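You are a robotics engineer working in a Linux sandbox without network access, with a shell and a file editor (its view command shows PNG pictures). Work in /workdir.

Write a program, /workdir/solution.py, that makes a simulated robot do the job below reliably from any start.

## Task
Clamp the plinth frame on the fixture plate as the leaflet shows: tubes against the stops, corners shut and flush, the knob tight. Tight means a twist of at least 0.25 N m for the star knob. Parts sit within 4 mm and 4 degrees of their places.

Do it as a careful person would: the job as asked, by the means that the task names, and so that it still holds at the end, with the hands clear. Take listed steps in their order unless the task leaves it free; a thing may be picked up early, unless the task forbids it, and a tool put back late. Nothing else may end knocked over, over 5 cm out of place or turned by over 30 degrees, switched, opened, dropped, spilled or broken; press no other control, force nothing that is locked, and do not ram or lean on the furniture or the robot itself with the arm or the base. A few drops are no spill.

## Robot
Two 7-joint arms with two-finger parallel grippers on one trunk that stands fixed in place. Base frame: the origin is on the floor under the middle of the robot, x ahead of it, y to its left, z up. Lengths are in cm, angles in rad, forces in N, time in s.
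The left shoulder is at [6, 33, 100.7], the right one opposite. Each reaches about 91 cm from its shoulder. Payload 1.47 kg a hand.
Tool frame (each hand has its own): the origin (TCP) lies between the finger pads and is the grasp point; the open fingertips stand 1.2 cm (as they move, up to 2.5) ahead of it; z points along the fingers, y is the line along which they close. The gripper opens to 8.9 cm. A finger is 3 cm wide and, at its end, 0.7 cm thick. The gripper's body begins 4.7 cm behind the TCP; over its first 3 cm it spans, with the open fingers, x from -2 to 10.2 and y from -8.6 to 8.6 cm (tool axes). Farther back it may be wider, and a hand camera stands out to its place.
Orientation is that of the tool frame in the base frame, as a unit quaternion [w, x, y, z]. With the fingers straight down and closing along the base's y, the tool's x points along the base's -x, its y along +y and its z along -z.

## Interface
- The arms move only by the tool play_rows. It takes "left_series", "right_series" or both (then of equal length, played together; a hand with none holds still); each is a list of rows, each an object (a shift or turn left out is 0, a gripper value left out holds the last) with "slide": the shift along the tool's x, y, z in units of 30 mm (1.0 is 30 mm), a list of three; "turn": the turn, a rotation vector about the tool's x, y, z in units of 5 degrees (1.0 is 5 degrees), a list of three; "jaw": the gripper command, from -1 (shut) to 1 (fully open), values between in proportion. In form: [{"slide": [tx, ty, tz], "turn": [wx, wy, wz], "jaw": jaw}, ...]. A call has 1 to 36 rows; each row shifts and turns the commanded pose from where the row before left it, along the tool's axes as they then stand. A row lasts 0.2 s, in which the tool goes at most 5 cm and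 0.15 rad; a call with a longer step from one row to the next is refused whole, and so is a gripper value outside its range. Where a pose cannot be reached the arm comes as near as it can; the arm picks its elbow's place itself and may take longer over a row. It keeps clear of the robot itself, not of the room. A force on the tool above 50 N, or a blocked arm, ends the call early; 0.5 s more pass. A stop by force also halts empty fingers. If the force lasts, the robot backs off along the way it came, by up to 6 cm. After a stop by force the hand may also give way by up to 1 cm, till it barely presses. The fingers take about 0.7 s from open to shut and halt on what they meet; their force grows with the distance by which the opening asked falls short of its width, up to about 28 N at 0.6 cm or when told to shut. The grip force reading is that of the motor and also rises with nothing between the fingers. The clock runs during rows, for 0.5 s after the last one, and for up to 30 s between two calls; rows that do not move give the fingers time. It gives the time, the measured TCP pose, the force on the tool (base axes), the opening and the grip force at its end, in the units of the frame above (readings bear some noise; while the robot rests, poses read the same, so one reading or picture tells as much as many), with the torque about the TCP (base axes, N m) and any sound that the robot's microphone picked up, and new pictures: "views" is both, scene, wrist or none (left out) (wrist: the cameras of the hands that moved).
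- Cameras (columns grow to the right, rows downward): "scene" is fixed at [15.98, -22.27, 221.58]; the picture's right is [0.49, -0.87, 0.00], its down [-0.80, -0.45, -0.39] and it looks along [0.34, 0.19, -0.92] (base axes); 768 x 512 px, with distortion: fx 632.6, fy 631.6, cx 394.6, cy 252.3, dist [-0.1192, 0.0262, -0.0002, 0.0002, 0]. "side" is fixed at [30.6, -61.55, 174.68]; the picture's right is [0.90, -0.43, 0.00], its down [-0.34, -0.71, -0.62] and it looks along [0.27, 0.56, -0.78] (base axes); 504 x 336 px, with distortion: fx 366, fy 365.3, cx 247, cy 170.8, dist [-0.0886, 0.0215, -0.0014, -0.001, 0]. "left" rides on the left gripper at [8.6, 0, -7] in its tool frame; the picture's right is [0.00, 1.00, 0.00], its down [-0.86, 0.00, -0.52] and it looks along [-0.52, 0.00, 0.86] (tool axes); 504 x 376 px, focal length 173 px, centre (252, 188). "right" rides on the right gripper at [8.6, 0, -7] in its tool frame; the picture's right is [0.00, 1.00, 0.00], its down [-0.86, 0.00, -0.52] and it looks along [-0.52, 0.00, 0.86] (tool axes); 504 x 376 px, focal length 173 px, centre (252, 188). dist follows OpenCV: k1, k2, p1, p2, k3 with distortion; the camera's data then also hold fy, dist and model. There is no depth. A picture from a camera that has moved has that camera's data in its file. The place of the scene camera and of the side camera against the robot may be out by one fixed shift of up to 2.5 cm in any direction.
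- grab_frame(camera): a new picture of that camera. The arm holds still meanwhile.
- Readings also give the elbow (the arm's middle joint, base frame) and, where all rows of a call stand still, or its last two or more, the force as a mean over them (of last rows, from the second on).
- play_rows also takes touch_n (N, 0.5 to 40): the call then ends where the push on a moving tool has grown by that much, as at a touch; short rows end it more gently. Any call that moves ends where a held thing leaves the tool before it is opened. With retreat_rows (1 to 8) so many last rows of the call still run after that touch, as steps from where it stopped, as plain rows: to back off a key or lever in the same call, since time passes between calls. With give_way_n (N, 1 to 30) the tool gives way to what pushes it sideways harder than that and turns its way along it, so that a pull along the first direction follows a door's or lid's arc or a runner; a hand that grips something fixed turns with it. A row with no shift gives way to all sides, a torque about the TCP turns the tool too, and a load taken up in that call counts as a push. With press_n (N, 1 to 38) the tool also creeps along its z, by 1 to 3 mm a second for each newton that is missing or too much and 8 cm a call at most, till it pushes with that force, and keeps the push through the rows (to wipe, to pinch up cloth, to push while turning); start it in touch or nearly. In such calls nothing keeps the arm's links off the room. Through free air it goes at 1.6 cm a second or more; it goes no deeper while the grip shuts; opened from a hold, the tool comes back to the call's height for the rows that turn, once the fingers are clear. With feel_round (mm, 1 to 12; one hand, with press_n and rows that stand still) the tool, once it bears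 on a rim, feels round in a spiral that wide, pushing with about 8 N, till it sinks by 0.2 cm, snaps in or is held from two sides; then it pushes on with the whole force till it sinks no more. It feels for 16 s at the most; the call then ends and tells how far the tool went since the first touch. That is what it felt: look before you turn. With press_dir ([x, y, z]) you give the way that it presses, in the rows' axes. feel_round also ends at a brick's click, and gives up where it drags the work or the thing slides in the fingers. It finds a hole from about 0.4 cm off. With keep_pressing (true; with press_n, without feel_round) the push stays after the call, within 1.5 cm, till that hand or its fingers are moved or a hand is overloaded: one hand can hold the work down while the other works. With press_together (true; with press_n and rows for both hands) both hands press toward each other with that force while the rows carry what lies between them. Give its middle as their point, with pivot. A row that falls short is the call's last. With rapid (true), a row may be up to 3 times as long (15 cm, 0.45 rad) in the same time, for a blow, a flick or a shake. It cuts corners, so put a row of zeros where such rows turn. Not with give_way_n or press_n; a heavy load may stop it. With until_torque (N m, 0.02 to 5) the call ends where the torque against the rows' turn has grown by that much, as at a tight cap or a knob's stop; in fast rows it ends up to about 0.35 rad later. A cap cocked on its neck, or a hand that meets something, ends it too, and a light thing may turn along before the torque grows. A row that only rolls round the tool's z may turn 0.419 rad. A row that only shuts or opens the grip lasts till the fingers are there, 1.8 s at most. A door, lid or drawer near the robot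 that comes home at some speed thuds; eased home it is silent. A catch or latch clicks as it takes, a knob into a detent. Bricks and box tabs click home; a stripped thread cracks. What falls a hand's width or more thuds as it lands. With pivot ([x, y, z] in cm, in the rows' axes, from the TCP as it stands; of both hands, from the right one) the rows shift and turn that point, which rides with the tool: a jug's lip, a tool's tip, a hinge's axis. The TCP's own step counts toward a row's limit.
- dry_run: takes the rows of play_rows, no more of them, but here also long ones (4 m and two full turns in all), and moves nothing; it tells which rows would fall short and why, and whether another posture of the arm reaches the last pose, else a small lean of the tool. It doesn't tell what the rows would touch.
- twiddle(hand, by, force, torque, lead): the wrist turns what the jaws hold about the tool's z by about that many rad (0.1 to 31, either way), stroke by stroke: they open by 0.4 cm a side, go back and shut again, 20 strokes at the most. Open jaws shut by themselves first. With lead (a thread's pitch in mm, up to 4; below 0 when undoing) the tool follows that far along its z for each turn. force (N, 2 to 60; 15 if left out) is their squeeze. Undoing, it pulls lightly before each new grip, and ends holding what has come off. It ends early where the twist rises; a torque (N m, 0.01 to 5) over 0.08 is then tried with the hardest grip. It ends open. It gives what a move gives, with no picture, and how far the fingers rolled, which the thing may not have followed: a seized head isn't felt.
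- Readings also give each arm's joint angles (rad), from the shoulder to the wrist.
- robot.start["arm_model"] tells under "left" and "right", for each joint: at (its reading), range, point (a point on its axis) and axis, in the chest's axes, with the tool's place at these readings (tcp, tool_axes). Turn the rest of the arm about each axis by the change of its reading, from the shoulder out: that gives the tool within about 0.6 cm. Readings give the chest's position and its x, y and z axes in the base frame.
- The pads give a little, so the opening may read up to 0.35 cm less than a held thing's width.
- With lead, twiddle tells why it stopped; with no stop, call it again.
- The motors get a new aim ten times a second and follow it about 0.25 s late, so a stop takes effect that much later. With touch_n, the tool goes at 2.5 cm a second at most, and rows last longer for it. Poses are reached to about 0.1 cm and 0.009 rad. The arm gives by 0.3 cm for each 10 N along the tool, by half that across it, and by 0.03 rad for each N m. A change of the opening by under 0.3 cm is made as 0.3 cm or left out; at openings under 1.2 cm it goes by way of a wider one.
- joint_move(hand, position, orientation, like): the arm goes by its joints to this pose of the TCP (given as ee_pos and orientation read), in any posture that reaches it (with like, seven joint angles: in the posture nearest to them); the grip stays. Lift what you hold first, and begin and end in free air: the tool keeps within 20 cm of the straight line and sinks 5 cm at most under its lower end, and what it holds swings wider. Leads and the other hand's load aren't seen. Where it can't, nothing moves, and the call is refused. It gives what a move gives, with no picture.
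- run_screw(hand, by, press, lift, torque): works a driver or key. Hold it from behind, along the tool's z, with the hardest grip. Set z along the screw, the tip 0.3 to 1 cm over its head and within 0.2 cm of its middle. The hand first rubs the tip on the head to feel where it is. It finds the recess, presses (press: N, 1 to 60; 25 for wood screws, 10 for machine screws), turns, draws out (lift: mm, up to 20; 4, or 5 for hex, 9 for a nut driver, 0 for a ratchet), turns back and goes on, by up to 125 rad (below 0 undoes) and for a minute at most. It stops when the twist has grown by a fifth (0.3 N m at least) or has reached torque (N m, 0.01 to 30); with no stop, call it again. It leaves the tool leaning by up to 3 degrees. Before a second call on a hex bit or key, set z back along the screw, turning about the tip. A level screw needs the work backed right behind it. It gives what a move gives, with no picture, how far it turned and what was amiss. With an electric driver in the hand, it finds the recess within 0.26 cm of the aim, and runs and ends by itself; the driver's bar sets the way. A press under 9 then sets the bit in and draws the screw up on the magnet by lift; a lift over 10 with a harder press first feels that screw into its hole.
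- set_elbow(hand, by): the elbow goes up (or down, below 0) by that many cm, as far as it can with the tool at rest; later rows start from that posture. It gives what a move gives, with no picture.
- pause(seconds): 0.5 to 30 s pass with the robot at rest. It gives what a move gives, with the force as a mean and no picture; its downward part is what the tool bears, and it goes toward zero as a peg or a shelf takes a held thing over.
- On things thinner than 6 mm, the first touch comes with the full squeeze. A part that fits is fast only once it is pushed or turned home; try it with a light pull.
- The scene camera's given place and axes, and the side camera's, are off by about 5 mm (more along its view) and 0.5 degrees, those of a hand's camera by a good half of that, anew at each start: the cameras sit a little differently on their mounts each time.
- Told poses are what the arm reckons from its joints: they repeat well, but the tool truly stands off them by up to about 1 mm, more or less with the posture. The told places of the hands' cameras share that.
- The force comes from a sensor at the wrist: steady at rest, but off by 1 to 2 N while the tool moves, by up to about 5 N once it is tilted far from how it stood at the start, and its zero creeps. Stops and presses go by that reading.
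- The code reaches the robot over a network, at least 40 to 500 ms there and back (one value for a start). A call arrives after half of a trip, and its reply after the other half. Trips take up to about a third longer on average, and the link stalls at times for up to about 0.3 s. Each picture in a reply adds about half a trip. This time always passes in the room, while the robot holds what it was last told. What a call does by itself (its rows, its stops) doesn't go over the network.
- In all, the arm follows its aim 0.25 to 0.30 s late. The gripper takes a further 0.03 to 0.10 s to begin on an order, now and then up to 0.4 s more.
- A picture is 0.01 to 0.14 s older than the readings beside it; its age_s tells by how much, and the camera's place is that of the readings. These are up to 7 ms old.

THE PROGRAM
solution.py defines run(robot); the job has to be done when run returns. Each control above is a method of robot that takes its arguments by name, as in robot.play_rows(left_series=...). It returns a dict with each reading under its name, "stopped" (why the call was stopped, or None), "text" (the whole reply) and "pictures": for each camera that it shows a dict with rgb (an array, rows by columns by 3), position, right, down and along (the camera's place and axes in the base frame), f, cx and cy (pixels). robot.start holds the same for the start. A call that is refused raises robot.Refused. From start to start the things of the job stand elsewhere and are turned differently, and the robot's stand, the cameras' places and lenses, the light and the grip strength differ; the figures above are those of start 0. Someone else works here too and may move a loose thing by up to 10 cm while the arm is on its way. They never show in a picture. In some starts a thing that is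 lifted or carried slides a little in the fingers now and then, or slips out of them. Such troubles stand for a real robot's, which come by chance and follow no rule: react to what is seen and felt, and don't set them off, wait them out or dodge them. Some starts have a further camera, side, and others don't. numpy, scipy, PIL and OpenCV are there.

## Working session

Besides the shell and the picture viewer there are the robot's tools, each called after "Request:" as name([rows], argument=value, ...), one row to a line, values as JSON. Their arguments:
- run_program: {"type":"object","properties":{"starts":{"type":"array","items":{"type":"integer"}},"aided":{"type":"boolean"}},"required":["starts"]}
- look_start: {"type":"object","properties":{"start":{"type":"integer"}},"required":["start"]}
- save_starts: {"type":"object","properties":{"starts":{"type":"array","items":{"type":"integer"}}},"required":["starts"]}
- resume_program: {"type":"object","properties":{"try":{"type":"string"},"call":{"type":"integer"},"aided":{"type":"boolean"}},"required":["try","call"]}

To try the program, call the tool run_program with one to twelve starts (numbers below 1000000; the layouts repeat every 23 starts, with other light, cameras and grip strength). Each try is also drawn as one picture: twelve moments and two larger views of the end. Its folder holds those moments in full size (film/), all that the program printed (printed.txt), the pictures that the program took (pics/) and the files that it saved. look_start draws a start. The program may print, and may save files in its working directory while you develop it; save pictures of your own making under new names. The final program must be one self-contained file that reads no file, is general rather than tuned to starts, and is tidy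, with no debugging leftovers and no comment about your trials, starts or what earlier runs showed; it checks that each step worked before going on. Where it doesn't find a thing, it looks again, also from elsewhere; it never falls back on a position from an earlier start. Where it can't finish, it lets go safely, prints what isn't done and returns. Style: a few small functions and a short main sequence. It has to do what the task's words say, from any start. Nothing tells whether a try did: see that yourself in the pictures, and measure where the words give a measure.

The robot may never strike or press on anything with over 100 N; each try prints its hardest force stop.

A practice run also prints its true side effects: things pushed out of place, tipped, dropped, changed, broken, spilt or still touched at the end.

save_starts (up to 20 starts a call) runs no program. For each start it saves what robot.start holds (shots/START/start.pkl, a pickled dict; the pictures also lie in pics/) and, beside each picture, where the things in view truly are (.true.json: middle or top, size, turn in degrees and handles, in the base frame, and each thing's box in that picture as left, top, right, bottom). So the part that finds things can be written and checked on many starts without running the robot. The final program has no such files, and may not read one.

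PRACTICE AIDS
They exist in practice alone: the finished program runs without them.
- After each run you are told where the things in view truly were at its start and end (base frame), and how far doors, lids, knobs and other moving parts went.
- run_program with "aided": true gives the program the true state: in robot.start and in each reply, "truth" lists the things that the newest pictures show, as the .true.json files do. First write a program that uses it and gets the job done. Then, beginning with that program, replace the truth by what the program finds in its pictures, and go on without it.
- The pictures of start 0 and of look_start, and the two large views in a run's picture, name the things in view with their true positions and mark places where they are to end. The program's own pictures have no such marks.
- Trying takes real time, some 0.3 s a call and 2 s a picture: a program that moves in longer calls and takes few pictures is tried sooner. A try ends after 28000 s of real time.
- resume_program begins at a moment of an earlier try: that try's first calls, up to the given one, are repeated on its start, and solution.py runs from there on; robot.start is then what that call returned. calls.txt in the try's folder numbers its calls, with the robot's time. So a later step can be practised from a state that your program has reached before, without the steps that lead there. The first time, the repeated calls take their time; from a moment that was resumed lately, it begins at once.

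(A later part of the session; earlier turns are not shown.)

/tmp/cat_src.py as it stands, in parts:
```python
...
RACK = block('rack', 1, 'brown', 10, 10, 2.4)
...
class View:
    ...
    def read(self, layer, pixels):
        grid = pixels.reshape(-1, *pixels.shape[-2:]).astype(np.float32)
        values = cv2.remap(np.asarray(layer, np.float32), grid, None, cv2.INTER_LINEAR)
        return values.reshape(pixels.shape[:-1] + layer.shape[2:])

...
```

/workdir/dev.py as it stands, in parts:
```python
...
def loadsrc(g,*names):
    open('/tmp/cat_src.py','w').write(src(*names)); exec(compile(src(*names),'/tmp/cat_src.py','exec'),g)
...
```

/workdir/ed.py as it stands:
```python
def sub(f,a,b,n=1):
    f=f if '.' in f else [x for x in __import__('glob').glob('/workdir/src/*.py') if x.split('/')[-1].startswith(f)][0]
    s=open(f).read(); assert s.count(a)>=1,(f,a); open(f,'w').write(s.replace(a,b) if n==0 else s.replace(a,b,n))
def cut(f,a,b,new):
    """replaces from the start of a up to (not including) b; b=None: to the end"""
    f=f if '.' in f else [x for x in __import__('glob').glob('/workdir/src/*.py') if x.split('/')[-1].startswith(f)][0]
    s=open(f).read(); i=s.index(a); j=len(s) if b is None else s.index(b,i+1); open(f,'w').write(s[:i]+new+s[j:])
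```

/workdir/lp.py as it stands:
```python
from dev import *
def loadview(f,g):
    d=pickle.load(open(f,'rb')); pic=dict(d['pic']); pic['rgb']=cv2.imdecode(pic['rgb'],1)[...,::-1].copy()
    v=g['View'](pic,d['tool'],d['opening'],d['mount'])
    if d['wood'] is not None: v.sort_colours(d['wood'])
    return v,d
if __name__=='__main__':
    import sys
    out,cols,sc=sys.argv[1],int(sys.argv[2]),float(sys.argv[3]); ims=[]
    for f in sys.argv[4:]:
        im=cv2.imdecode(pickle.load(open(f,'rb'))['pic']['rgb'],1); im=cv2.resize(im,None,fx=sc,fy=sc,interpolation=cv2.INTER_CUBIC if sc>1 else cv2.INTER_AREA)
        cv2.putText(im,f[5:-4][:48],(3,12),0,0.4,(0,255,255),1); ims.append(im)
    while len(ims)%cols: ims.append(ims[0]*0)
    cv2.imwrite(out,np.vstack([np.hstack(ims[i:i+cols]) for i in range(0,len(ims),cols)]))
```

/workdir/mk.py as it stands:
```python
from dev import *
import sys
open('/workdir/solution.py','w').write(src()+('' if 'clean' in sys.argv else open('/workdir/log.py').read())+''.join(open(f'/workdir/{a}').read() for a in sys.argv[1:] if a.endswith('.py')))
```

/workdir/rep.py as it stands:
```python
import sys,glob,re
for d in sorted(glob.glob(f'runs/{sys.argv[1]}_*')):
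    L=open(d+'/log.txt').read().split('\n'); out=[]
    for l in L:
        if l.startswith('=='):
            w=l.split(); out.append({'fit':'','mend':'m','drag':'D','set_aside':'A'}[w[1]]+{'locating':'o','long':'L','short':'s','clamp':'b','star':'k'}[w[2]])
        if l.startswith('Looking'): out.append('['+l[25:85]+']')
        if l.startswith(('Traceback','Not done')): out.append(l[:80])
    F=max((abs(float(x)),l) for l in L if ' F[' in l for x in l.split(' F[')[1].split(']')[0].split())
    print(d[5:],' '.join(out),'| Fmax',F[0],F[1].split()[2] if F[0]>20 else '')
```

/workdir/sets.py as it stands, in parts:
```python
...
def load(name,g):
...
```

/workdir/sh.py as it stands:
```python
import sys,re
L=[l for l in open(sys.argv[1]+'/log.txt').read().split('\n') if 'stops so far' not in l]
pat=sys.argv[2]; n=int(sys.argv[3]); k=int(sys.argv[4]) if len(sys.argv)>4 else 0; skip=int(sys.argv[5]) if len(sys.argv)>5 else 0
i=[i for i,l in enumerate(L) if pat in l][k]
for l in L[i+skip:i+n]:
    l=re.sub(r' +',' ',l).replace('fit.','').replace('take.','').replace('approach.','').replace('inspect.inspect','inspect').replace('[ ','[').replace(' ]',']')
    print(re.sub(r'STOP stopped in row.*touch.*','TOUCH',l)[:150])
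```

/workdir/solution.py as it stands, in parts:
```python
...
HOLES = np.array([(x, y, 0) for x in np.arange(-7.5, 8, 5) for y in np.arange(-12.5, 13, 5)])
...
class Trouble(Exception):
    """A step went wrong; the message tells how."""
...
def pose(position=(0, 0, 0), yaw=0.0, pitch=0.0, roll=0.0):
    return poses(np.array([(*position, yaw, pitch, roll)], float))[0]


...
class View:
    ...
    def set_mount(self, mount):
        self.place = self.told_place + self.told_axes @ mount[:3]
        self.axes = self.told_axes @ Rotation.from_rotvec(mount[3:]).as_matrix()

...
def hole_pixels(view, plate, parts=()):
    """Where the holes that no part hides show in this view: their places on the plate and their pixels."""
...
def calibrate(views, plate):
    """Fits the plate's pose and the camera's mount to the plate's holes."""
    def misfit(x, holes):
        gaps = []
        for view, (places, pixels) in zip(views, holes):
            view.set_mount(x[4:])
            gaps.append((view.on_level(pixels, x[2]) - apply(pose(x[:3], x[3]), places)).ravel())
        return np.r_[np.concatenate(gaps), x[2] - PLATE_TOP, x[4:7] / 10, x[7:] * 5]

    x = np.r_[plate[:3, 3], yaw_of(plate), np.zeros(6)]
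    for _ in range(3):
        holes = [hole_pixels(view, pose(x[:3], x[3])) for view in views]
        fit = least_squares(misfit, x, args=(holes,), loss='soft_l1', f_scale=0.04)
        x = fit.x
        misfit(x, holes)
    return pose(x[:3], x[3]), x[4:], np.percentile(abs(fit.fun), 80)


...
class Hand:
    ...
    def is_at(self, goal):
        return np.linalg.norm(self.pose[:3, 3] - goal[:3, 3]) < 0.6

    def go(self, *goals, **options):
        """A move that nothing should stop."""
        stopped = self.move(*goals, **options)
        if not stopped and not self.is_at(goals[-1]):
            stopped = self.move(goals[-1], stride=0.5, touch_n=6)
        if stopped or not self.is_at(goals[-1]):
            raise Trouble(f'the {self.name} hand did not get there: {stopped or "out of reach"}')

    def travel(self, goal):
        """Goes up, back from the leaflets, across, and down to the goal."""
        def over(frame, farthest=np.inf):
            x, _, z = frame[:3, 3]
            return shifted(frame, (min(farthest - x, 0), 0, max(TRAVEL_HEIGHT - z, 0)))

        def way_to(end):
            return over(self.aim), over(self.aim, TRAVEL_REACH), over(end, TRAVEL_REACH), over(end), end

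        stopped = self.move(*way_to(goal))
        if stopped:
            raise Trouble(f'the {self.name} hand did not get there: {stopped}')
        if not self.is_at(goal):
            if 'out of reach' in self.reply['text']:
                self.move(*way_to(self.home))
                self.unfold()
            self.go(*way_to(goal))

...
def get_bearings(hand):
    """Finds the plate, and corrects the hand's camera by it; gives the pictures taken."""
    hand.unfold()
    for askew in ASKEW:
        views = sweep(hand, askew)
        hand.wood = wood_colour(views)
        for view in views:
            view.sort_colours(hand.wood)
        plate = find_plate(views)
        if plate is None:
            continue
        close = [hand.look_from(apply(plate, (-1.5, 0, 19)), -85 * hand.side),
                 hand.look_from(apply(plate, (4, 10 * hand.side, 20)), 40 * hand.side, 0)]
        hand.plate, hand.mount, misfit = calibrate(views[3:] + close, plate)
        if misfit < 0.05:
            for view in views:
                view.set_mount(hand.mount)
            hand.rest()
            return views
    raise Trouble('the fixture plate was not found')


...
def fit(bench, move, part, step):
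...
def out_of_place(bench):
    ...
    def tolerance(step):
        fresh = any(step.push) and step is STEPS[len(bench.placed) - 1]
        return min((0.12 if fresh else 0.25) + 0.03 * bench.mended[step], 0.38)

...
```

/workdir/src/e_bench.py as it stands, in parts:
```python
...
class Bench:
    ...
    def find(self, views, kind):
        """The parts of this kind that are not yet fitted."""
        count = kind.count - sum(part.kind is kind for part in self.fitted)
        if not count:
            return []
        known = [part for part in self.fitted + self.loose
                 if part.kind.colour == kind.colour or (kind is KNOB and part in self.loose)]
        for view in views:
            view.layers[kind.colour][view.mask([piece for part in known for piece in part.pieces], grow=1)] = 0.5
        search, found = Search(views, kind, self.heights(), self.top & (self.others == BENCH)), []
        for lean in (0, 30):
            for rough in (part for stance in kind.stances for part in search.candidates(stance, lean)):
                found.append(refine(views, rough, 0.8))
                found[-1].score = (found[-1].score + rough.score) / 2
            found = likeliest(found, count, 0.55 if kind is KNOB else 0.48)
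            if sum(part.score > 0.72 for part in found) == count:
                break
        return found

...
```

```bash
cd /workdir; python3 - <<'E'
from ed import *
sub('e_bench',"for lean in (0, 30):","for lean in (0,) if kind is RACK else (0, 30):")
E
grep -n "^==\|^Looking\|^STOCK" runs/025_start14/log.txt | tail -14 | sed 's/leaflet.*rack/rack/' | cut -c1-200; python3 sh.py runs/025_start14 "== set_aside clamp" 24 0 | grep -v STOCK; echo; grep -n -B9 "met something" runs/025_start9/log.txt | sed 's/  */ /g' | cut -c1-170
```

```text
216:== fit short tube right tube cost 0.3 left at [43.3 35.5 76.8] [50. -0. -0.] w2.0
236:== mend short tube right tube cost 0.1 right at [59.2 -3.9 80.8] [ 0. -0. -0.] w2.0
250:== mend short tube right tube cost 0.6 right at [59.4 -3.6 80.8] [ 0. -0. -0.] w2.0
264:== fit long tube front tube cost 1.7 left at [56.8 24.6 77.1] [  9. -10.  -0.] w2.0
284:== mend long tube front tube cost 0.6 left at [56.1  4.7 80.8] [-90.  -0.   0.] w2.0
297:== set_aside clamp bar  cost 8.4 right at [ 83.8 -26.4  77.2] [54. 30. -0.] w6.5
305:Looking again, since the fingers missed the clamp bar.
307:Looking again, since the right hand did not get there: stopped in row 3 (right hand): the held thing left the tool; the commanded pose is now the measured one.
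314:STOCK rack [ 71.8 -23.4  74. ] 0.75 | clamp bar [ 84.9 -25.8  74. ] 0.80 | star knob [ 60.3 -21.   74. ] 0.83
315:== set_aside clamp bar  cost 8.7 right at [ 84.1 -27.2  77.2] [61. 40. -0.] w4.2
324:Looking again, since the right hand did not get there: stopped in row 3 (right hand): the held thing left the tool; the commanded pose is now the measured one.
330:STOCK rack [ 71.9 -23.5  74. ] 0.73 | clamp bar [ 84.3 -25.4  74. ] 0.80 | star knob [ 60.3 -21.   74. ] 0.82
331:== fit clamp bar clamp bar cost 5.3 right at [ 83.1 -28.   77.2] [66. 40. -0.] w2.5
349:== fit star knob star knob cost 0.4 right at [ 60.3 -21.   77.3] [18. -0. -0.] w3.7
== set_aside clamp bar cost 8.4 right at [83.8 -26.4 77.2] [54. 30. -0.] w6.5
 [990] r set_aside.grip [56.27 -42.05 96.99] [0.5 0. 0.1] F[0.4 -0.4 0.1] w7.77
 [995] r set_aside.travel [82.87 -27.6 83.74] [53.5 30.1 -0.1] F[0.6 -0.2 -0.2] w7.77
 SEEN sight clamp bar score 0.96 moved 0.19 err [0.04 -0. 0.] 0.4 tilt 0
 [997] r set_aside.go [83.98 -26.48 80.38] [53.6 30. -0.2] F[0.1 -0.2 0.2] w7.77
 SEEN sight clamp bar score 0.97 moved 0.03 err [0.04 0.03 0.] 0.4 tilt 0
 [999] r set_aside.pick_up [83.92 -26.53 77.14] [53.5 30.1 -0.2] F[0.6 -0.3 0.6] w7.77
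 [1003] r set_aside.pick_up.grip [84.17 -26.61 78.06] [53.4 30.2 -0.6] F[1.1 -1. 8.8] w0.0
Looking again, since the fingers missed the clamp bar.
 [1004] r survey.rest.travel [83.89 -26.55 83.96] [53.2 29.8 -0.] F[-0.1 -0.4 -0.1] w0.0 STOP the held thing left the tool
Looking again, since the right hand did not get there: stopped in row 3 (right hand): the held thing left the tool; the commanded pose is now the meas
 [1030] l survey.inspect.travel [40.82 9.54 93.47] [24.5 20.1 0.4] F[0.3 0.3 0.8] w8.89
 [1031] l survey.inspect.grip [40.82 9.54 93.47] [24.5 20.1 0.4] F[0.3 0.4 0.7] w8.89
 LOWSCORE clamp bar 0.00
 LOWSCORE clamp bar 0.00
 ERRS 0.10/0.76 0.06/0.78 0.07/0.84 0.10/0.80 0.05/0.92 0.14/0.90 0.25/0.88 0.08/0.95
 INSPECT right tube score 0.88 error 0.25 off [0.25 0.01] 0.2 | err [0.15 0.06 0.] 0.2 tilt 0
== set_aside clamp bar cost 8.7 right at [84.1 -27.2 77.2] [61. 40. -0.] w4.2
 [1086] r set_aside.grip [55.96 -42.01 97.01] [0.2 0.1 -0.] F[0.2 -0.7 -0.1] w5.39
 [1092] r set_aside.travel [83.23 -28.87 83.41] [60.5 39.8 0.] F[-0.1 -0.4 -0.2] w5.39
 SEEN sight clamp bar score 0.96 moved 0.20 err [0. -0.02 0.] 0.3 tilt 0
 [1094] r set_aside.go [84.33 -27.21 80.42] [60.6 39.9 -0.] F[-0.2 -0.1 0.] w5.39
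 SEEN sight clamp bar score 0.97 moved 0.01 err [0.01 -0.02 0.] 0.4 tilt 0

109- ERRS 0.12/0.91 0.15/0.92 0.10/0.91 0.11/0.90
110- INSPECT right stop score 0.90 error 0.11 off [-0.05 0.1 ] 0.0 | err [-0.05 0.1 0. ] 0.0 tilt 0
111-== fit long tube back tube cost 3.1 left at [58.6 31. 77.1] [-2. 10. -0.] w2.0
112- [455] l fit.take.approach.grip [56.06 41.97 97.03] [-0.1 0. -0.1] F[ 0.5 -0.3 1.1] w3.21
113- [458] l fit.take.approach.travel [58.16 30.98 84.09] [-2.1 10.1 -0.2] F[ 0.7 -0.3 1. ] w3.21
114- SEEN sight long tube score 0.93 moved 0.13 err [-0.25 -0. 0. ] -0.2 tilt 0
115- [459] l fit.take.approach.go [58.48 31.1 80.29] [-2.1 10. -0.2] F[ 0.6 -0.4 0.9] w3.21
116- SEEN sight long tube score 0.90 moved 0.07 err [-0.19 -0.02 0. ] -0.1 tilt 0
117- [461] l fit.take.pick_up [58.61 31.11 77.66] [-2.2 10.4 0.2] F[ 0. -0.4 1.9] w3.21 STOP touch
118:Looking again, since the fingers met something on the way to the long tube.
```

```bash
cd /workdir; python3 mk.py
```

```text
(no output)
```

Request:
run_program(starts=[49,53,61,19,20,21,22], aided=true)

```text
start 49: the program ran to its end; ended at 846 s after 294 calls; force stops 0; side effects: none; picture: runs/026_start49/film.png
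truly, at the start (base frame, cm): locating stop middle [69.2, -20.7, 76.9], turned -90.0 degrees; locating stop middle [73.0, -12.6, 76.5], turned 92.0 degrees; locating stop middle [69.2, -26.3, 76.9], turned -90.0 degrees; locating stop middle [80.2, -21.8, 76.5], turned -83.0 degrees; long tube middle [49.8, 26.1, 75.0], turned -176.0 degrees; short tube middle [54.7, 40.5, 75.0], turned -58.0 degrees; short tube middle [78.4, 39.5, 75.0], turned 175.0 degrees; long tube middle [66.4, 31.2, 75.0], turned 0.0 degrees; clamp bar middle [48.8, -19.6, 74.6], turned -163.0 degrees; star knob middle [56.9, -19.2, 75.3], turned -127.0 degrees
truly, at the end (base frame, cm): locating stop middle [64.0, 18.5, 78.5], turned -46.0 degrees; locating stop middle [69.0, 13.5, 78.5], turned 99.0 degrees; locating stop middle [69.0, -1.5, 78.5], turned -61.0 degrees; locating stop middle [64.0, -6.5, 78.5], turned -52.0 degrees; long tube middle [56.5, 6.0, 79.0], turned 90.0 degrees; short tube middle [61.6, 16.3, 79.0], turned 0.0 degrees; short tube middle [61.6, -4.3, 79.0], turned 180.0 degrees; long tube middle [66.8, 6.0, 79.0], turned -90.0 degrees; clamp bar middle [61.6, 6.1, 80.6], turned -90.0 degrees; star knob middle [61.5, 6.0, 82.5], turned -108.0 degrees; ball handle middle [61.5, 47.0, 76.5], turned -90.0 degrees; push cap middle [55.5, 47.5, 74.8], turned -90.0 degrees; angle stop middle [68.5, 46.0, 76.5], turned -90.0 degrees; bending lever middle [60.7, 53.5, 76.2], turned 0.0 degrees; tall stop middle [73.5, 46.0, 77.3], turned -90.0 degrees; short stop rack middle [71.0, 46.0, 75.0], turned -90.0 degrees
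The frame is clamped.

start 53: the program ran to its end; ended at 1002 s after 343 calls; force stops 0; side effects: none; picture: runs/026_start53/film.png
truly, at the start (base frame, cm): locating stop middle [66.0, -12.9, 76.9], turned -77.0 degrees; locating stop middle [71.5, -11.6, 76.9], turned -77.0 degrees; locating stop middle [67.9, -25.6, 76.5], turned -105.0 degrees; locating stop middle [91.0, -23.2, 76.5], turned 80.0 degrees; long tube middle [57.6, 25.7, 75.0], turned -7.0 degrees; short tube middle [48.5, 39.2, 75.0], turned 164.0 degrees; short tube middle [81.7, 38.5, 75.0], turned -142.0 degrees; long tube middle [67.2, 32.0, 75.0], turned 1.0 degrees; clamp bar middle [44.6, -13.2, 74.6], turned 42.0 degrees; star knob middle [55.1, -20.4, 75.3], turned 126.0 degrees; square stop rack middle [69.4, -15.0, 75.2], turned -77.0 degrees; push cap middle [55.5, 47.5, 74.8], turned -90.0 degrees; ball handle middle [61.5, 47.0, 76.5], turned -90.0 degrees
truly, at the end (base frame, cm): locating stop middle [69.0, 13.5, 78.5], turned -56.0 degrees; locating stop middle [64.0, 18.5, 78.5], turned -115.0 degrees; locating stop middle [69.0, -1.5, 78.5], turned -87.0 degrees; locating stop middle [64.0, -6.5, 78.5], turned 90.0 degrees; long tube middle [66.8, 6.0, 79.0], turned -90.0 degrees; short tube middle [61.6, 16.3, 79.0], turned 180.0 degrees; short tube middle [61.6, -4.3, 79.0], turned 180.0 degrees; long tube middle [56.5, 6.0, 79.0], turned -90.0 degrees; clamp bar middle [61.6, 5.9, 80.6], turned 90.0 degrees; star knob middle [61.5, 6.0, 82.5], turned 133.0 degrees; ball handle middle [61.5, 47.0, 76.5], turned -90.0 degrees; push cap middle [55.5, 47.5, 74.8], turned -90.0 degrees; angle stop middle [68.5, 46.0, 76.5], turned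 -90.0 degrees; bending lever middle [60.7, 53.5, 76.2], turned 0.0 degrees; tall stop middle [73.5, 46.0, 77.3], turned -90.0 degrees; short stop rack middle [71.0, 46.0, 75.0], turned -90.0 degrees
Looking again, since the left hand did not get there: stopped in row 6 (left hand): the held thing left the tool; the commanded pose is now the measured one.
The frame is clamped.

start 61: the program ran to its end; ended at 849 s after 301 calls; force stops 0; side effects: none; picture: runs/026_start61/film.png
truly, at the start (base frame, cm): locating stop middle [60.8, -14.8, 76.5], turned 179.0 degrees; locating stop middle [80.4, -23.8, 76.5], turned -31.0 degrees; locating stop middle [68.6, -32.9, 76.5], turned 100.0 degrees; locating stop middle [80.5, -33.9, 76.5], turned 132.0 degrees; long tube middle [62.0, 25.6, 75.0], turned -4.0 degrees; short tube middle [54.8, 37.6, 75.0], turned 32.0 degrees; short tube middle [68.7, 39.0, 75.0], turned 19.0 degrees; long tube middle [66.6, 31.8, 75.0], turned 1.0 degrees; clamp bar middle [63.1, -28.1, 74.6], turned -8.0 degrees; star knob middle [54.8, -23.9, 75.3], turned -82.0 degrees
truly, at the end (base frame, cm): locating stop middle [69.0, -1.5, 78.5], turned -171.0 degrees; locating stop middle [69.0, 13.5, 78.5], turned -9.0 degrees; locating stop middle [64.0, -6.5, 78.5], turned 131.0 degrees; locating stop middle [64.0, 18.5, 78.5], turned 171.0 degrees; long tube middle [56.5, 5.9, 79.0], turned -90.0 degrees; short tube middle [61.6, 16.3, 79.0], turned 0.0 degrees; short tube middle [61.6, -4.3, 79.0], turned 0.0 degrees; long tube middle [66.8, 6.0, 79.0], turned -90.0 degrees; clamp bar middle [61.5, 5.9, 80.6], turned -90.0 degrees; star knob middle [61.5, 6.0, 82.5], turned -116.0 degrees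; ball handle middle [61.5, 47.0, 76.5], turned -90.0 degrees; push cap middle [55.5, 47.5, 74.8], turned -90.0 degrees; angle stop middle [68.5, 46.0, 76.5], turned -90.0 degrees; bending lever middle [60.7, 53.5, 76.2], turned 0.0 degrees; tall stop middle [73.5, 46.0, 77.3], turned -90.0 degrees; short stop rack middle [71.0, 46.0, 75.0], turned -90.0 degrees
Looking again, since the long tube is no longer where it was.
The frame is clamped.

start 19: the program ran to its end; ended at 1051 s after 344 calls; force stops 0; side effects: none; picture: runs/026_start19/film.png
truly, at the start (base frame, cm): locating stop middle [58.2, -25.5, 76.9], turned -92.0 degrees; locating stop middle [74.4, -9.1, 76.5], turned 170.0 degrees; locating stop middle [78.2, -26.8, 76.5], turned 58.0 degrees; locating stop middle [63.5, -31.3, 76.9], turned -92.0 degrees; long tube middle [57.9, 27.2, 75.0], turned -177.0 degrees; short tube middle [61.0, 39.6, 75.0], turned -178.0 degrees; short tube middle [76.7, 39.4, 75.0], turned 16.0 degrees; long tube middle [54.5, 32.7, 75.0], turned 6.0 degrees; clamp bar middle [55.8, -14.2, 74.6], turned -79.0 degrees; star knob middle [40.9, -18.4, 75.3], turned -124.0 degrees; square stop rack middle [60.9, -28.4, 75.2], turned -92.0 degrees
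truly, at the end (base frame, cm): locating stop middle [69.0, -1.5, 78.5], turned -72.0 degrees; locating stop middle [64.0, 18.5, 78.5], turned -144.0 degrees; locating stop middle [69.0, 13.5, 78.5], turned 79.0 degrees; locating stop middle [64.0, -6.5, 78.5], turned 148.0 degrees; long tube middle [56.5, 6.0, 79.0], turned 90.0 degrees; short tube middle [61.6, 16.3, 79.0], turned 180.0 degrees; short tube middle [61.6, -4.3, 79.0], turned 0.0 degrees; long tube middle [66.8, 6.0, 79.0], turned -90.0 degrees; clamp bar middle [61.6, 6.0, 80.6], turned -90.0 degrees; star knob middle [61.5, 6.0, 82.5], turned -117.0 degrees; ball handle middle [61.5, 47.0, 76.5], turned -90.0 degrees; push cap middle [55.5, 47.5, 74.8], turned -90.0 degrees; angle stop middle [68.5, 46.0, 76.5], turned -90.0 degrees; bending lever middle [60.7, 53.5, 76.2], turned 0.0 degrees; square stop rack middle [60.8, -28.4, 75.2], turned -92.0 degrees; tall stop middle [73.5, 46.0, 77.3], turned -90.0 degrees
Looking again, since the locating stop is no longer where it was.
The frame is clamped.

start 20: the program ran to its end; ended at 1209 s after 471 calls; force stops 0; side effects: none; picture: runs/026_start20/film.png
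truly, at the start (base frame, cm): locating stop middle [63.8, -18.3, 76.9], turned -79.0 degrees; locating stop middle [70.1, -11.3, 76.5], turned 50.0 degrees; locating stop middle [73.4, -31.5, 76.5], turned -26.0 degrees; locating stop middle [79.8, -19.5, 76.5], turned 15.0 degrees; long tube middle [53.4, 25.6, 75.0], turned -179.0 degrees; short tube middle [50.6, 40.5, 75.0], turned 31.0 degrees; short tube middle [75.8, 39.1, 75.0], turned -170.0 degrees; long tube middle [63.0, 31.3, 75.0], turned -4.0 degrees; clamp bar middle [51.3, -11.7, 74.6], turned 78.0 degrees; star knob middle [54.9, -24.4, 75.3], turned -136.0 degrees; push cap middle [55.5, 47.5, 74.8], turned -90.0 degrees; ball handle middle [61.5, 47.0, 76.5], turned -90.0 degrees
truly, at the end (base frame, cm): locating stop middle [69.0, -1.5, 78.5], turned -64.0 degrees; locating stop middle [64.0, -6.5, 78.5], turned 124.0 degrees; locating stop middle [64.0, 18.5, 78.5], turned 22.0 degrees; locating stop middle [69.0, 13.5, 78.5], turned 38.0 degrees; long tube middle [56.5, 6.0, 79.0], turned 90.0 degrees; short tube middle [61.6, 16.3, 79.0], turned 0.0 degrees; short tube middle [61.6, -4.3, 79.0], turned -180.0 degrees; long tube middle [66.8, 6.0, 79.0], turned -90.0 degrees; clamp bar middle [61.6, 6.1, 80.6], turned 90.0 degrees; star knob middle [61.5, 6.0, 82.5], turned -116.0 degrees; ball handle middle [61.5, 47.0, 76.5], turned -90.0 degrees; push cap middle [55.5, 47.5, 74.8], turned -90.0 degrees; angle stop middle [68.5, 46.0, 76.5], turned -90.0 degrees; bending lever middle [60.7, 53.5, 76.2], turned 0.0 degrees; tall stop middle [73.5, 46.0, 77.3], turned -90.0 degrees; short stop rack middle [71.0, 46.0, 75.0], turned -90.0 degrees
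Looking again, since the right hand did not get there: stopped in row 7 (right hand): the held thing left the tool; the commanded pose is now the measured one.
Looking again, since the right hand did not get there: stopped in row 4 (right hand): the held thing left the tool; the commanded pose is now the measured one.
Looking again, since the left hand did not get there: stopped in row 12 (left hand): the held thing left the tool; the commanded pose is now the measured one.
The frame is clamped.

start 21: the program ran to its end; ended at 946 s after 341 calls; force stops 0; side effects: none; picture: runs/026_start21/film.png
truly, at the start (base frame, cm): locating stop middle [68.3, -15.4, 76.5], turned -85.0 degrees; locating stop middle [64.0, -10.7, 76.5], turned -58.0 degrees; locating stop middle [60.7, -31.1, 76.9], turned -85.0 degrees; locating stop middle [81.3, -24.9, 76.5], turned -63.0 degrees; long tube middle [55.9, 26.6, 75.0], turned -3.0 degrees; short tube middle [51.1, 35.1, 75.0], turned 0.0 degrees; short tube middle [69.0, 38.4, 75.0], turned 3.0 degrees; long tube middle [75.0, 33.0, 75.0], turned 3.0 degrees; clamp bar middle [40.1, -6.6, 74.6], turned 5.0 degrees; star knob middle [57.1, -10.7, 75.3], turned -146.0 degrees
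truly, at the end (base frame, cm): locating stop middle [69.0, 13.5, 78.5], turned -68.0 degrees; locating stop middle [64.0, -6.5, 78.5], turned -123.0 degrees; locating stop middle [69.0, -1.5, 78.5], turned -58.0 degrees; locating stop middle [64.0, 18.5, 78.5], turned -27.0 degrees; long tube middle [66.8, 6.0, 79.0], turned -90.0 degrees; short tube middle [61.6, 16.3, 79.0], turned 0.0 degrees; short tube middle [61.6, -4.3, 79.0], turned 0.0 degrees; long tube middle [56.5, 5.9, 79.0], turned -90.0 degrees; clamp bar middle [61.6, 5.9, 80.6], turned 90.0 degrees; star knob middle [61.5, 6.0, 82.5], turned -117.0 degrees; ball handle middle [61.5, 47.0, 76.5], turned -90.0 degrees; push cap middle [55.5, 47.5, 74.8], turned -90.0 degrees; angle stop middle [68.5, 46.0, 76.5], turned -90.0 degrees; bending lever middle [60.7, 53.5, 76.2], turned 0.0 degrees; tall stop middle [73.5, 46.0, 77.3], turned -90.0 degrees; square stop rack middle [63.3, -28.1, 75.2], turned -85.0 degrees
Looking again, since the long tube is no longer where it was.
The frame is clamped.

start 22: the program ran to its end; ended at 1054 s after 393 calls; force stops 0; side effects: none; picture: runs/026_start22/film.png
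truly, at the start (base frame, cm): locating stop middle [66.6, -19.9, 76.9], turned -97.0 degrees; locating stop middle [89.0, -20.0, 76.5], turned 17.0 degrees; locating stop middle [64.5, -32.4, 76.5], turned 23.0 degrees; locating stop middle [77.7, -16.9, 76.5], turned 82.0 degrees; long tube middle [54.7, 26.4, 75.0], turned -4.0 degrees; short tube middle [69.9, 38.9, 75.0], turned -20.0 degrees; short tube middle [91.6, 35.6, 75.0], turned 76.0 degrees; long tube middle [64.8, 31.5, 75.0], turned 1.0 degrees; clamp bar middle [62.8, -11.8, 74.6], turned -86.0 degrees; star knob middle [42.3, -18.3, 75.3], turned -75.0 degrees; square stop rack middle [69.0, -23.1, 75.2], turned -97.0 degrees
truly, at the end (base frame, cm): locating stop middle [69.0, -1.5, 78.5], turned -81.0 degrees; locating stop middle [64.0, -6.5, 78.5], turned 9.0 degrees; locating stop middle [69.0, 13.5, 78.5], turned 47.0 degrees; locating stop middle [64.0, 18.5, 78.5], turned 66.0 degrees; long tube middle [56.5, 6.0, 79.0], turned -90.0 degrees; short tube middle [61.6, 16.3, 79.0], turned 0.0 degrees; short tube middle [61.6, -4.3, 79.0], turned 0.0 degrees; long tube middle [66.8, 6.0, 79.0], turned -90.0 degrees; clamp bar middle [61.6, 6.0, 80.6], turned -90.0 degrees; star knob middle [61.5, 6.0, 82.5], turned -56.0 degrees; ball handle middle [61.5, 47.0, 76.5], turned -90.0 degrees; push cap middle [55.5, 47.5, 74.8], turned -90.0 degrees; angle stop middle [68.5, 46.0, 76.5], turned -90.0 degrees; bending lever middle [60.7, 53.5, 76.2], turned 0.0 degrees; tall stop middle [73.5, 46.0, 77.3], turned -90.0 degrees; short stop rack middle [71.0, 46.0, 75.0], turned -90.0 degrees
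The frame is clamped.
```

```bash
cd /workdir; python3 rep.py 026 | sed 's/did not get there: stopped in row/slip/g' | cut -c1-260; python3 sh.py runs/026_start22 "== fit star" 34 0 8 | cut -c1-260; grep -h "twiddle" runs/026_start22/log.txt | cut -c1-400
```

```text
026_start19 Ao o o o o [locating stop is no longer where it was.] o L mL s ms s ms L b k | Fmax 9.8 
026_start20 o o o o [right hand slip 7 (right hand):] Do Ao [right hand slip 4 (right hand):] Ao o L mL s ms As [left hand slip 12 (left hand): ] s ms L b k | Fmax 8.5 
026_start21 o o o o L [long tube is no longer where it was.] L mL s ms s ms L b Dk k | Fmax 7.2 
026_start22 o o o o L Ds s ms Ds s ms L mL Db b k | Fmax 12.4 
026_start49 o o o o L mL s ms s ms ms L mL b k | Fmax 7.3 
026_start53 o o o o L [left hand slip 6 (left hand): t] L mL s ms s ms ms L mL b k mk | Fmax 5.9 
026_start61 o o o o L [long tube is no longer where it was.] L mL s ms s ms L b k | Fmax 6.7 
 [843] l go [42.3 -18.16 80.28] [-75.5 -0.2 -0.1] F[0.1 0.2 -0.3] w3.72
 [847] l travel [61.46 6.24 89.46] [-30. 0.1 0.3] F[-0.5 0.4 -0.4] w3.72
 [848] l go [61.53 6.17 87.65] [-30. -0. 0.1] F[0.1 0.2 0.] w3.72
 [853] l start_knob.touch [61.49 6.17 85.38] [-30. -0. 0.1] F[0.3 0.5 0.1] w3.72 STOP touch
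 [871] l start_knob [61.48 6.18 85.34] [-32.2 0.4 0.2] F[1.3 -0.7 8.1] w3.72
 TEXT ['the left tool went since the first touch: [-0.01, 0.01, -0.04]']
 [872] l start_knob [61.48 6.17 85.34] [-32.2 0.4 0.2] F[3. -0.1 3.2] w3.72
 [928] l tighten.twiddle [61.58 6.08 84.97] [-171.5 -0.3 -0.3] F[-0.1 0.3 0.2] w5.52
 TEXT ['fingers rolled: 14.992', 'strokes: 6']
 [992] l tighten.twiddle [61.56 6.06 84.69] [-130.7 -0.6 -0.1] F[0.1 0.3 0.4] w5.52
 TEXT ['fingers rolled: 14.992', 'strokes: 6']
 [1040] l tighten.twiddle [61.55 6.08 84.51] [5.3 0.3 0.8] F[0.1 0.2 0.2] w5.52 STOP the twist at the wrist rose to the torque asked for
 TEXT ['fingers rolled: 7.941', 'strokes: 5']
 [1041] l tighten.go [61.57 6.11 94.51] [5.3 0.3 0.8] F[0.1 0. 0.1] w5.52
 [1043] l tighten.unfold [55.96 42.14 97.07] [-0. 0.1 0.1] F[0.2 0.1 0.4] w5.52
 [1045] l inspect.travel [56. 42. 97.01] [-0.1 -0. 0.2] F[0.3 0. 0.2] w5.52
 [1046] l inspect.grip [56. 42. 97.01] [-0.1 -0. 0.2] F[0.2 0.1 0.2] w8.88
 ERRS 0.20/0.69 0.18/0.73 0.13/0.82 0.17/0.78 0.07/0.75 0.04/0.92 0.09/0.94 0.08/0.77 0.01/0.51 0.04/0.83
 INSPECT back tube score 0.75 error 0.07 off [-0.04 0.03] 0.1 | err [-0.09 0.03 0.] 0.1 tilt 0
 INSPECT left tube score 0.92 error 0.04 off [0.02 -0.01] -0.3 | err [-0.08 -0.06 0.] -0.3 tilt 0
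 INSPECT right tube score 0.94 error 0.09 off [0.09 0.01] 0.0 | err [-0.01 0.06 0.] 0.0 tilt 0
 INSPECT front tube score 0.77 error 0.08 off [-0.03 -0.01] -0.3 | err [-0.08 -0.01 0.] -0.3 tilt 0
 INSPECT star knob score 0.83 error 0.04 off [-0.04 0.] 33.4 | err [-0.04 0. 0.05] 29.4 tilt 0
The frame is clamped.

  [928] l fit.tighten.twiddle [61.58  6.08 84.97] [-171.5   -0.3   -0.3] F[-0.1  0.3  0.2] w5.52
  [992] l fit.tighten.twiddle [61.56  6.06 84.69] [-130.7   -0.6   -0.1] F[0.1 0.3 0.4] w5.52
  [1040] l fit.tighten.twiddle [61.55  6.08 84.51] [5.3 0.3 0.8] F[0.1 0.2 0.2] w5.52 STOP the twist at the wrist rose to the torque asked for
```

```bash
cd /workdir; for d in 026_start53 025_start16; do grep -n -A1 "twiddle\|== mend star" runs/$d/log.txt | grep -v "^--" | sed 's/  */ /g' | cut -c1-250; done; grep -h "twiddle.*STOP" runs/02[2-6]_*/log.txt | sed 's/.*STOP//' | sort | uniq -c
```

```text
277: [836] r fit.tighten.twiddle [61.56 5.99 85.21] [-110.1 0.2 0.5] F[ 0.6 0.3 -0.3] w5.52
278- TEXT ['fingers rolled: 14.992', 'strokes: 6']
279: [898] r fit.tighten.twiddle [61.56 6.06 85.11] [-70. 0.8 -0.3] F[ 0.3 0.1 -0.3] w5.55
280- TEXT ['fingers rolled: 14.992', 'strokes: 6']
281: [945] r fit.tighten.twiddle [61.48 5.89 85.06] [75. -0.9 -0.3] F[ 0.3 0.4 -0.5] w5.55 STOP the twist at the wrist rose to the torque asked for
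282- TEXT ['fingers rolled: 7.819', 'strokes: 5']
293:== mend star knob star knob cost 0.0 left at [61.5 5.9 84.5] [-30. -0. -0.] w3.7
294- [963] l mend.grip [55.97 41.96 96.99] [ 0.1 -0. 0. ] F[ 0.2 -0.1 -0.3] w4.87
298: [985] l mend.tighten.twiddle [61.57 5.91 84.53] [-46.8 -0. 0. ] F[ 0.4 0. -0.4] w6.01 STOP the twist at the wrist rose to the torque asked for
299- TEXT ['fingers rolled: 0.244', 'strokes: 2']
270: [831] r fit.tighten.twiddle [61.47 5.95 85.16] [-109.8 0.3 -0.5] F[ 0.4 -0.3 0.5] w5.52
271- TEXT ['fingers rolled: 14.992', 'strokes: 6']
272: [893] r fit.tighten.twiddle [61.45 5.89 84.99] [-70.2 -0.9 0.2] F[-0.1 -0.2 0.7] w5.56
273- TEXT ['fingers rolled: 14.992', 'strokes: 6']
274: [939] r fit.tighten.twiddle [61.58 5.95 84.9 ] [72.6 0.7 0.6] F[-0.1 -0.3 0.4] w5.56 STOP the twist at the wrist rose to the torque asked for
275- TEXT ['fingers rolled: 7.802', 'strokes: 5']
286:== mend star knob star knob cost 0.0 left at [61.4 6.1 84.4] [-30. -0. -0.] w3.7
287- [955] l mend.grip [55.98 42.03 97.01] [-0.2 -0.1 -0.2] F[ 0.5 -0.9 1.1] w4.88
291: [974] l mend.tighten.twiddle [61.37 6.16 84.52] [-34.3 0.2 0.6] F[ 0.7 -0.8 1.1] w6.04 STOP the twist at the wrist rose to the torque asked for
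292- TEXT ['fingers rolled: 0.017', 'strokes: 2']
     26  the twist at the wrist rose to the torque asked for
```

```bash
cd /workdir; python3 - <<'E'
import glob,re,numpy as np
np.set_printoptions(precision=2,suppress=True,linewidth=200)
E=[[] for _ in range(10)]; S=[[] for _ in range(10)]; W=[]
for d in sorted(glob.glob('runs/02[2456]_*')):
    L=[l for l in open(d+'/log.txt').read().split('\n') if l.startswith('  ERRS')]
    for l in L:
        v=[tuple(map(float,x.split('/'))) for x in l.split()[1:]]
        for k,(e,s) in enumerate(v):
            S[k].append(s)
            if k<len(v)-1 or k in (0,1,2,3,8,9): E[k].append(e)
            if k<4 and e>0.21: W.append((d[5:],k,e,s,len(v)))
for k in range(10): print(k,len(E[k]),'err',np.percentile(E[k],[50,90,99,100]),'score',np.percentile(S[k],[0,1,10,50]))
print(W)
E
grep -h LOWSCORE runs/02[2456]_*/log.txt | awk '{print $2,$3,$4}' | sort | uniq -c | awk '$4>0.15' | tr '\n' ';'; grep -h "SEEN" runs/02[56]_*/log.txt | awk '{print $3,$4,$6}' | sort -k3 -n | head -14 | tr '\n' ';'
```

```text
0 421 err [0.11 0.15 0.18 0.2 ] score [0.64 0.69 0.73 0.78]
1 395 err [0.11 0.14 0.17 0.19] score [0.71 0.72 0.74 0.78]
2 368 err [0.09 0.12 0.15 0.15] score [0.66 0.75 0.79 0.83]
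3 331 err [0.12 0.15 0.18 0.19] score [0.66 0.7  0.74 0.82]
4 254 err [0.07 0.12 0.15 0.17] score [0.72 0.73 0.74 0.94]
5 184 err [0.12 0.16 0.21 0.28] score [0.74 0.78 0.91 0.93]
6 123 err [0.09 0.16 0.24 0.25] score [0.79 0.79 0.83 0.9 ]
7 77 err [0.06 0.12 0.16 0.16] score [0.77 0.77 0.78 0.79]
8 77 err [0.1  0.15 0.16 0.16] score [0.49 0.5  0.51 0.92]
9 26 err [0.04 0.08 0.1  0.1 ] score [0.76 0.76 0.78 0.85]
[]
      1 long tube 0.32;      2 long tube 0.33;      1 long tube 0.36;      2 long tube 0.38;      1 long tube 0.39;      3 long tube 0.40;      1 long tube 0.41;      2 long tube 0.43;      6 long tube 0.44;      1 long tube 0.47;      2 long tube 0.48;      1 long tube 0.49;      1 long tube 0.53;      2 long tube 0.54;      1 long tube 0.68;      2 long tube 0.69;      1 long tube 0.70;      3 short tube 0.31;      3 short tube 0.32;      3 short tube 0.33;      1 short tube 0.34;      5 short tube 0.35;      5 short tube 0.36;      5 short tube 0.37;      6 short tube 0.38;      1 short tube 0.39;      4 short tube 0.40;      2 short tube 0.41;      1 short tube 0.42;      1 short tube 0.43;      1 short tube 0.49;      1 short tube 0.50;locating stop 0.00;short tube 0.08;long tube 0.22;long tube 0.26;star knob 0.65;locating stop 0.67;long tube 0.67;star knob 0.70;star knob 0.70;star knob 0.70;locating stop 0.72;star knob 0.72;star knob 0.72;star knob 0.73;
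```

```bash
cd /workdir; cp -r src src_v4; python3 - <<'E'
from ed import *
sub('h_job',"(0.12 if fresh else 0.25)","(0.12 if fresh else 0.3)")
# plain reasons
sub('f_hand',"""        if stopped or not self.is_at(goals[-1]):
            raise Trouble(f'the {self.name} hand did not get there: {stopped or "out of reach"}')
""","""        if stopped or not self.is_at(goals[-1]):
            raise self.trouble(stopped or 'out of reach')

    def trouble(self, stopped):
        reason = stopped.split('): ')[-1].split(';')[0]
        return Trouble(f'the {self.name} hand stopped short ({reason})')
""")
sub('f_hand',"""            raise Trouble(f'the {self.name} hand did not get there: {stopped}')""","""            raise self.trouble(stopped)""")
# calibration needs holes
sub('c_search','''    """Fits the plate's pose and the camera's mount to the plate's holes."""''','''    """Fits the plate's pose and the camera's mount to the plate's holes, and tells whether they agree."""''')
sub('c_search',"    return pose(x[:3], x[3]), x[4:], np.percentile(abs(fit.fun), 80)","    agree = sum(len(places) for places, _ in holes) >= len(HOLES) and np.percentile(abs(fit.fun), 80) < 0.05\n    return pose(x[:3], x[3]), x[4:], agree")
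sub('h_job',"""        hand.plate, hand.mount, misfit = calibrate(views[3:] + close, plate)
        if misfit < 0.05:""","""        hand.plate, hand.mount, agree = calibrate(views[3:] + close, plate)
        if agree:""")
E
python3 mk.py clean; awk 'length>110 {print FILENAME":"FNR": "length}' src/*.py | tr '\n' ' '; python3 -m pyflakes solution.py 2>&1 | head; python3 - <<'E'
import ast,re
s=open('/workdir/solution.py').read(); t=ast.parse(s)
names=[n.name for n in ast.walk(t) if isinstance(n,(ast.FunctionDef,ast.ClassDef))]+[x.id for n in t.body if isinstance(n,ast.Assign) for tg in n.targets for x in ast.walk(tg) if isinstance(x,ast.Name)]
print('unused',[n for n in names if len(re.findall(r'\b'+n+r'\b',s))<2])
print(sorted([(n.end_lineno-n.lineno+1,n.name) for n in ast.walk(t) if isinstance(n,ast.FunctionDef)])[-12:])
print('nodoc',[n.name for n in ast.walk(t) if isinstance(n,ast.FunctionDef) and not ast.get_docstring(n) and n.end_lineno-n.lineno>5])
E
export OMP_NUM_THREADS=1; python3 - <<'E'
import sys; sys.path.insert(0,'/workdir')
from sets import *
from lp import loadview
loadsrc(globals(),*'abc')
out=[]
for d in sorted(glob.glob('runs/02[56]_*')):
    for h in 'lr':
        fs=sorted(glob.glob(d+f'/*_{h}_get_bearings*.pkl')); later=[f for f in sorted(glob.glob(d+f'/*_{h}_*.pkl')) if 'bearings' not in f]
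        c=pickle.load(open(later[0],'rb')); n=0
        for f in fs[3:7]:
            v,_=loadview(f,globals()); v.set_mount(c['mount']); n+=len(hole_pixels(v,c['plate'])[0])
        out.append(n)
print(out)
E
```

```text
src/a_base.py:107: 111 src/a_parts.py:95: 114 src/c_search.py:65: 112 src/d_find.py:89: 112 src/d_find.py:138: 117 src/e_bench.py:88: 116 src/e_bench.py:110: 113 src/g_plan.py:150: 111 src/g_plan.py:179: 115 src/g_plan.py:196: 114 src/g_plan.py:199: 116 src/g_plan.py:259: 111 src/h_job.py:299: 120 src/h_job.py:305: 121 
python3.13: No module named pyflakes
unused ['wrap', 'apart', 'run']
[(16, 'strain'), (17, 'calibrate'), (17, 'clutter'), (17, 'refine'), (17, 'travel'), (18, 'find'), (19, 'advance'), (19, 'hole_pixels'), (20, 'get_bearings'), (20, 'holds'), (23, 'choose'), (27, 'plan')]
nodoc ['best_drag', 'drag', 'tighten', 'fit', 'run', '__init__', '__init__', '__init__', '__init__', 'note', 'move', 'cost']
[63, 64, 68, 65, 64, 62, 64, 50, 56, 71, 62, 53, 50, 65, 70, 61, 58, 62, 58, 67, 52, 65, 60, 59, 59, 53]
```

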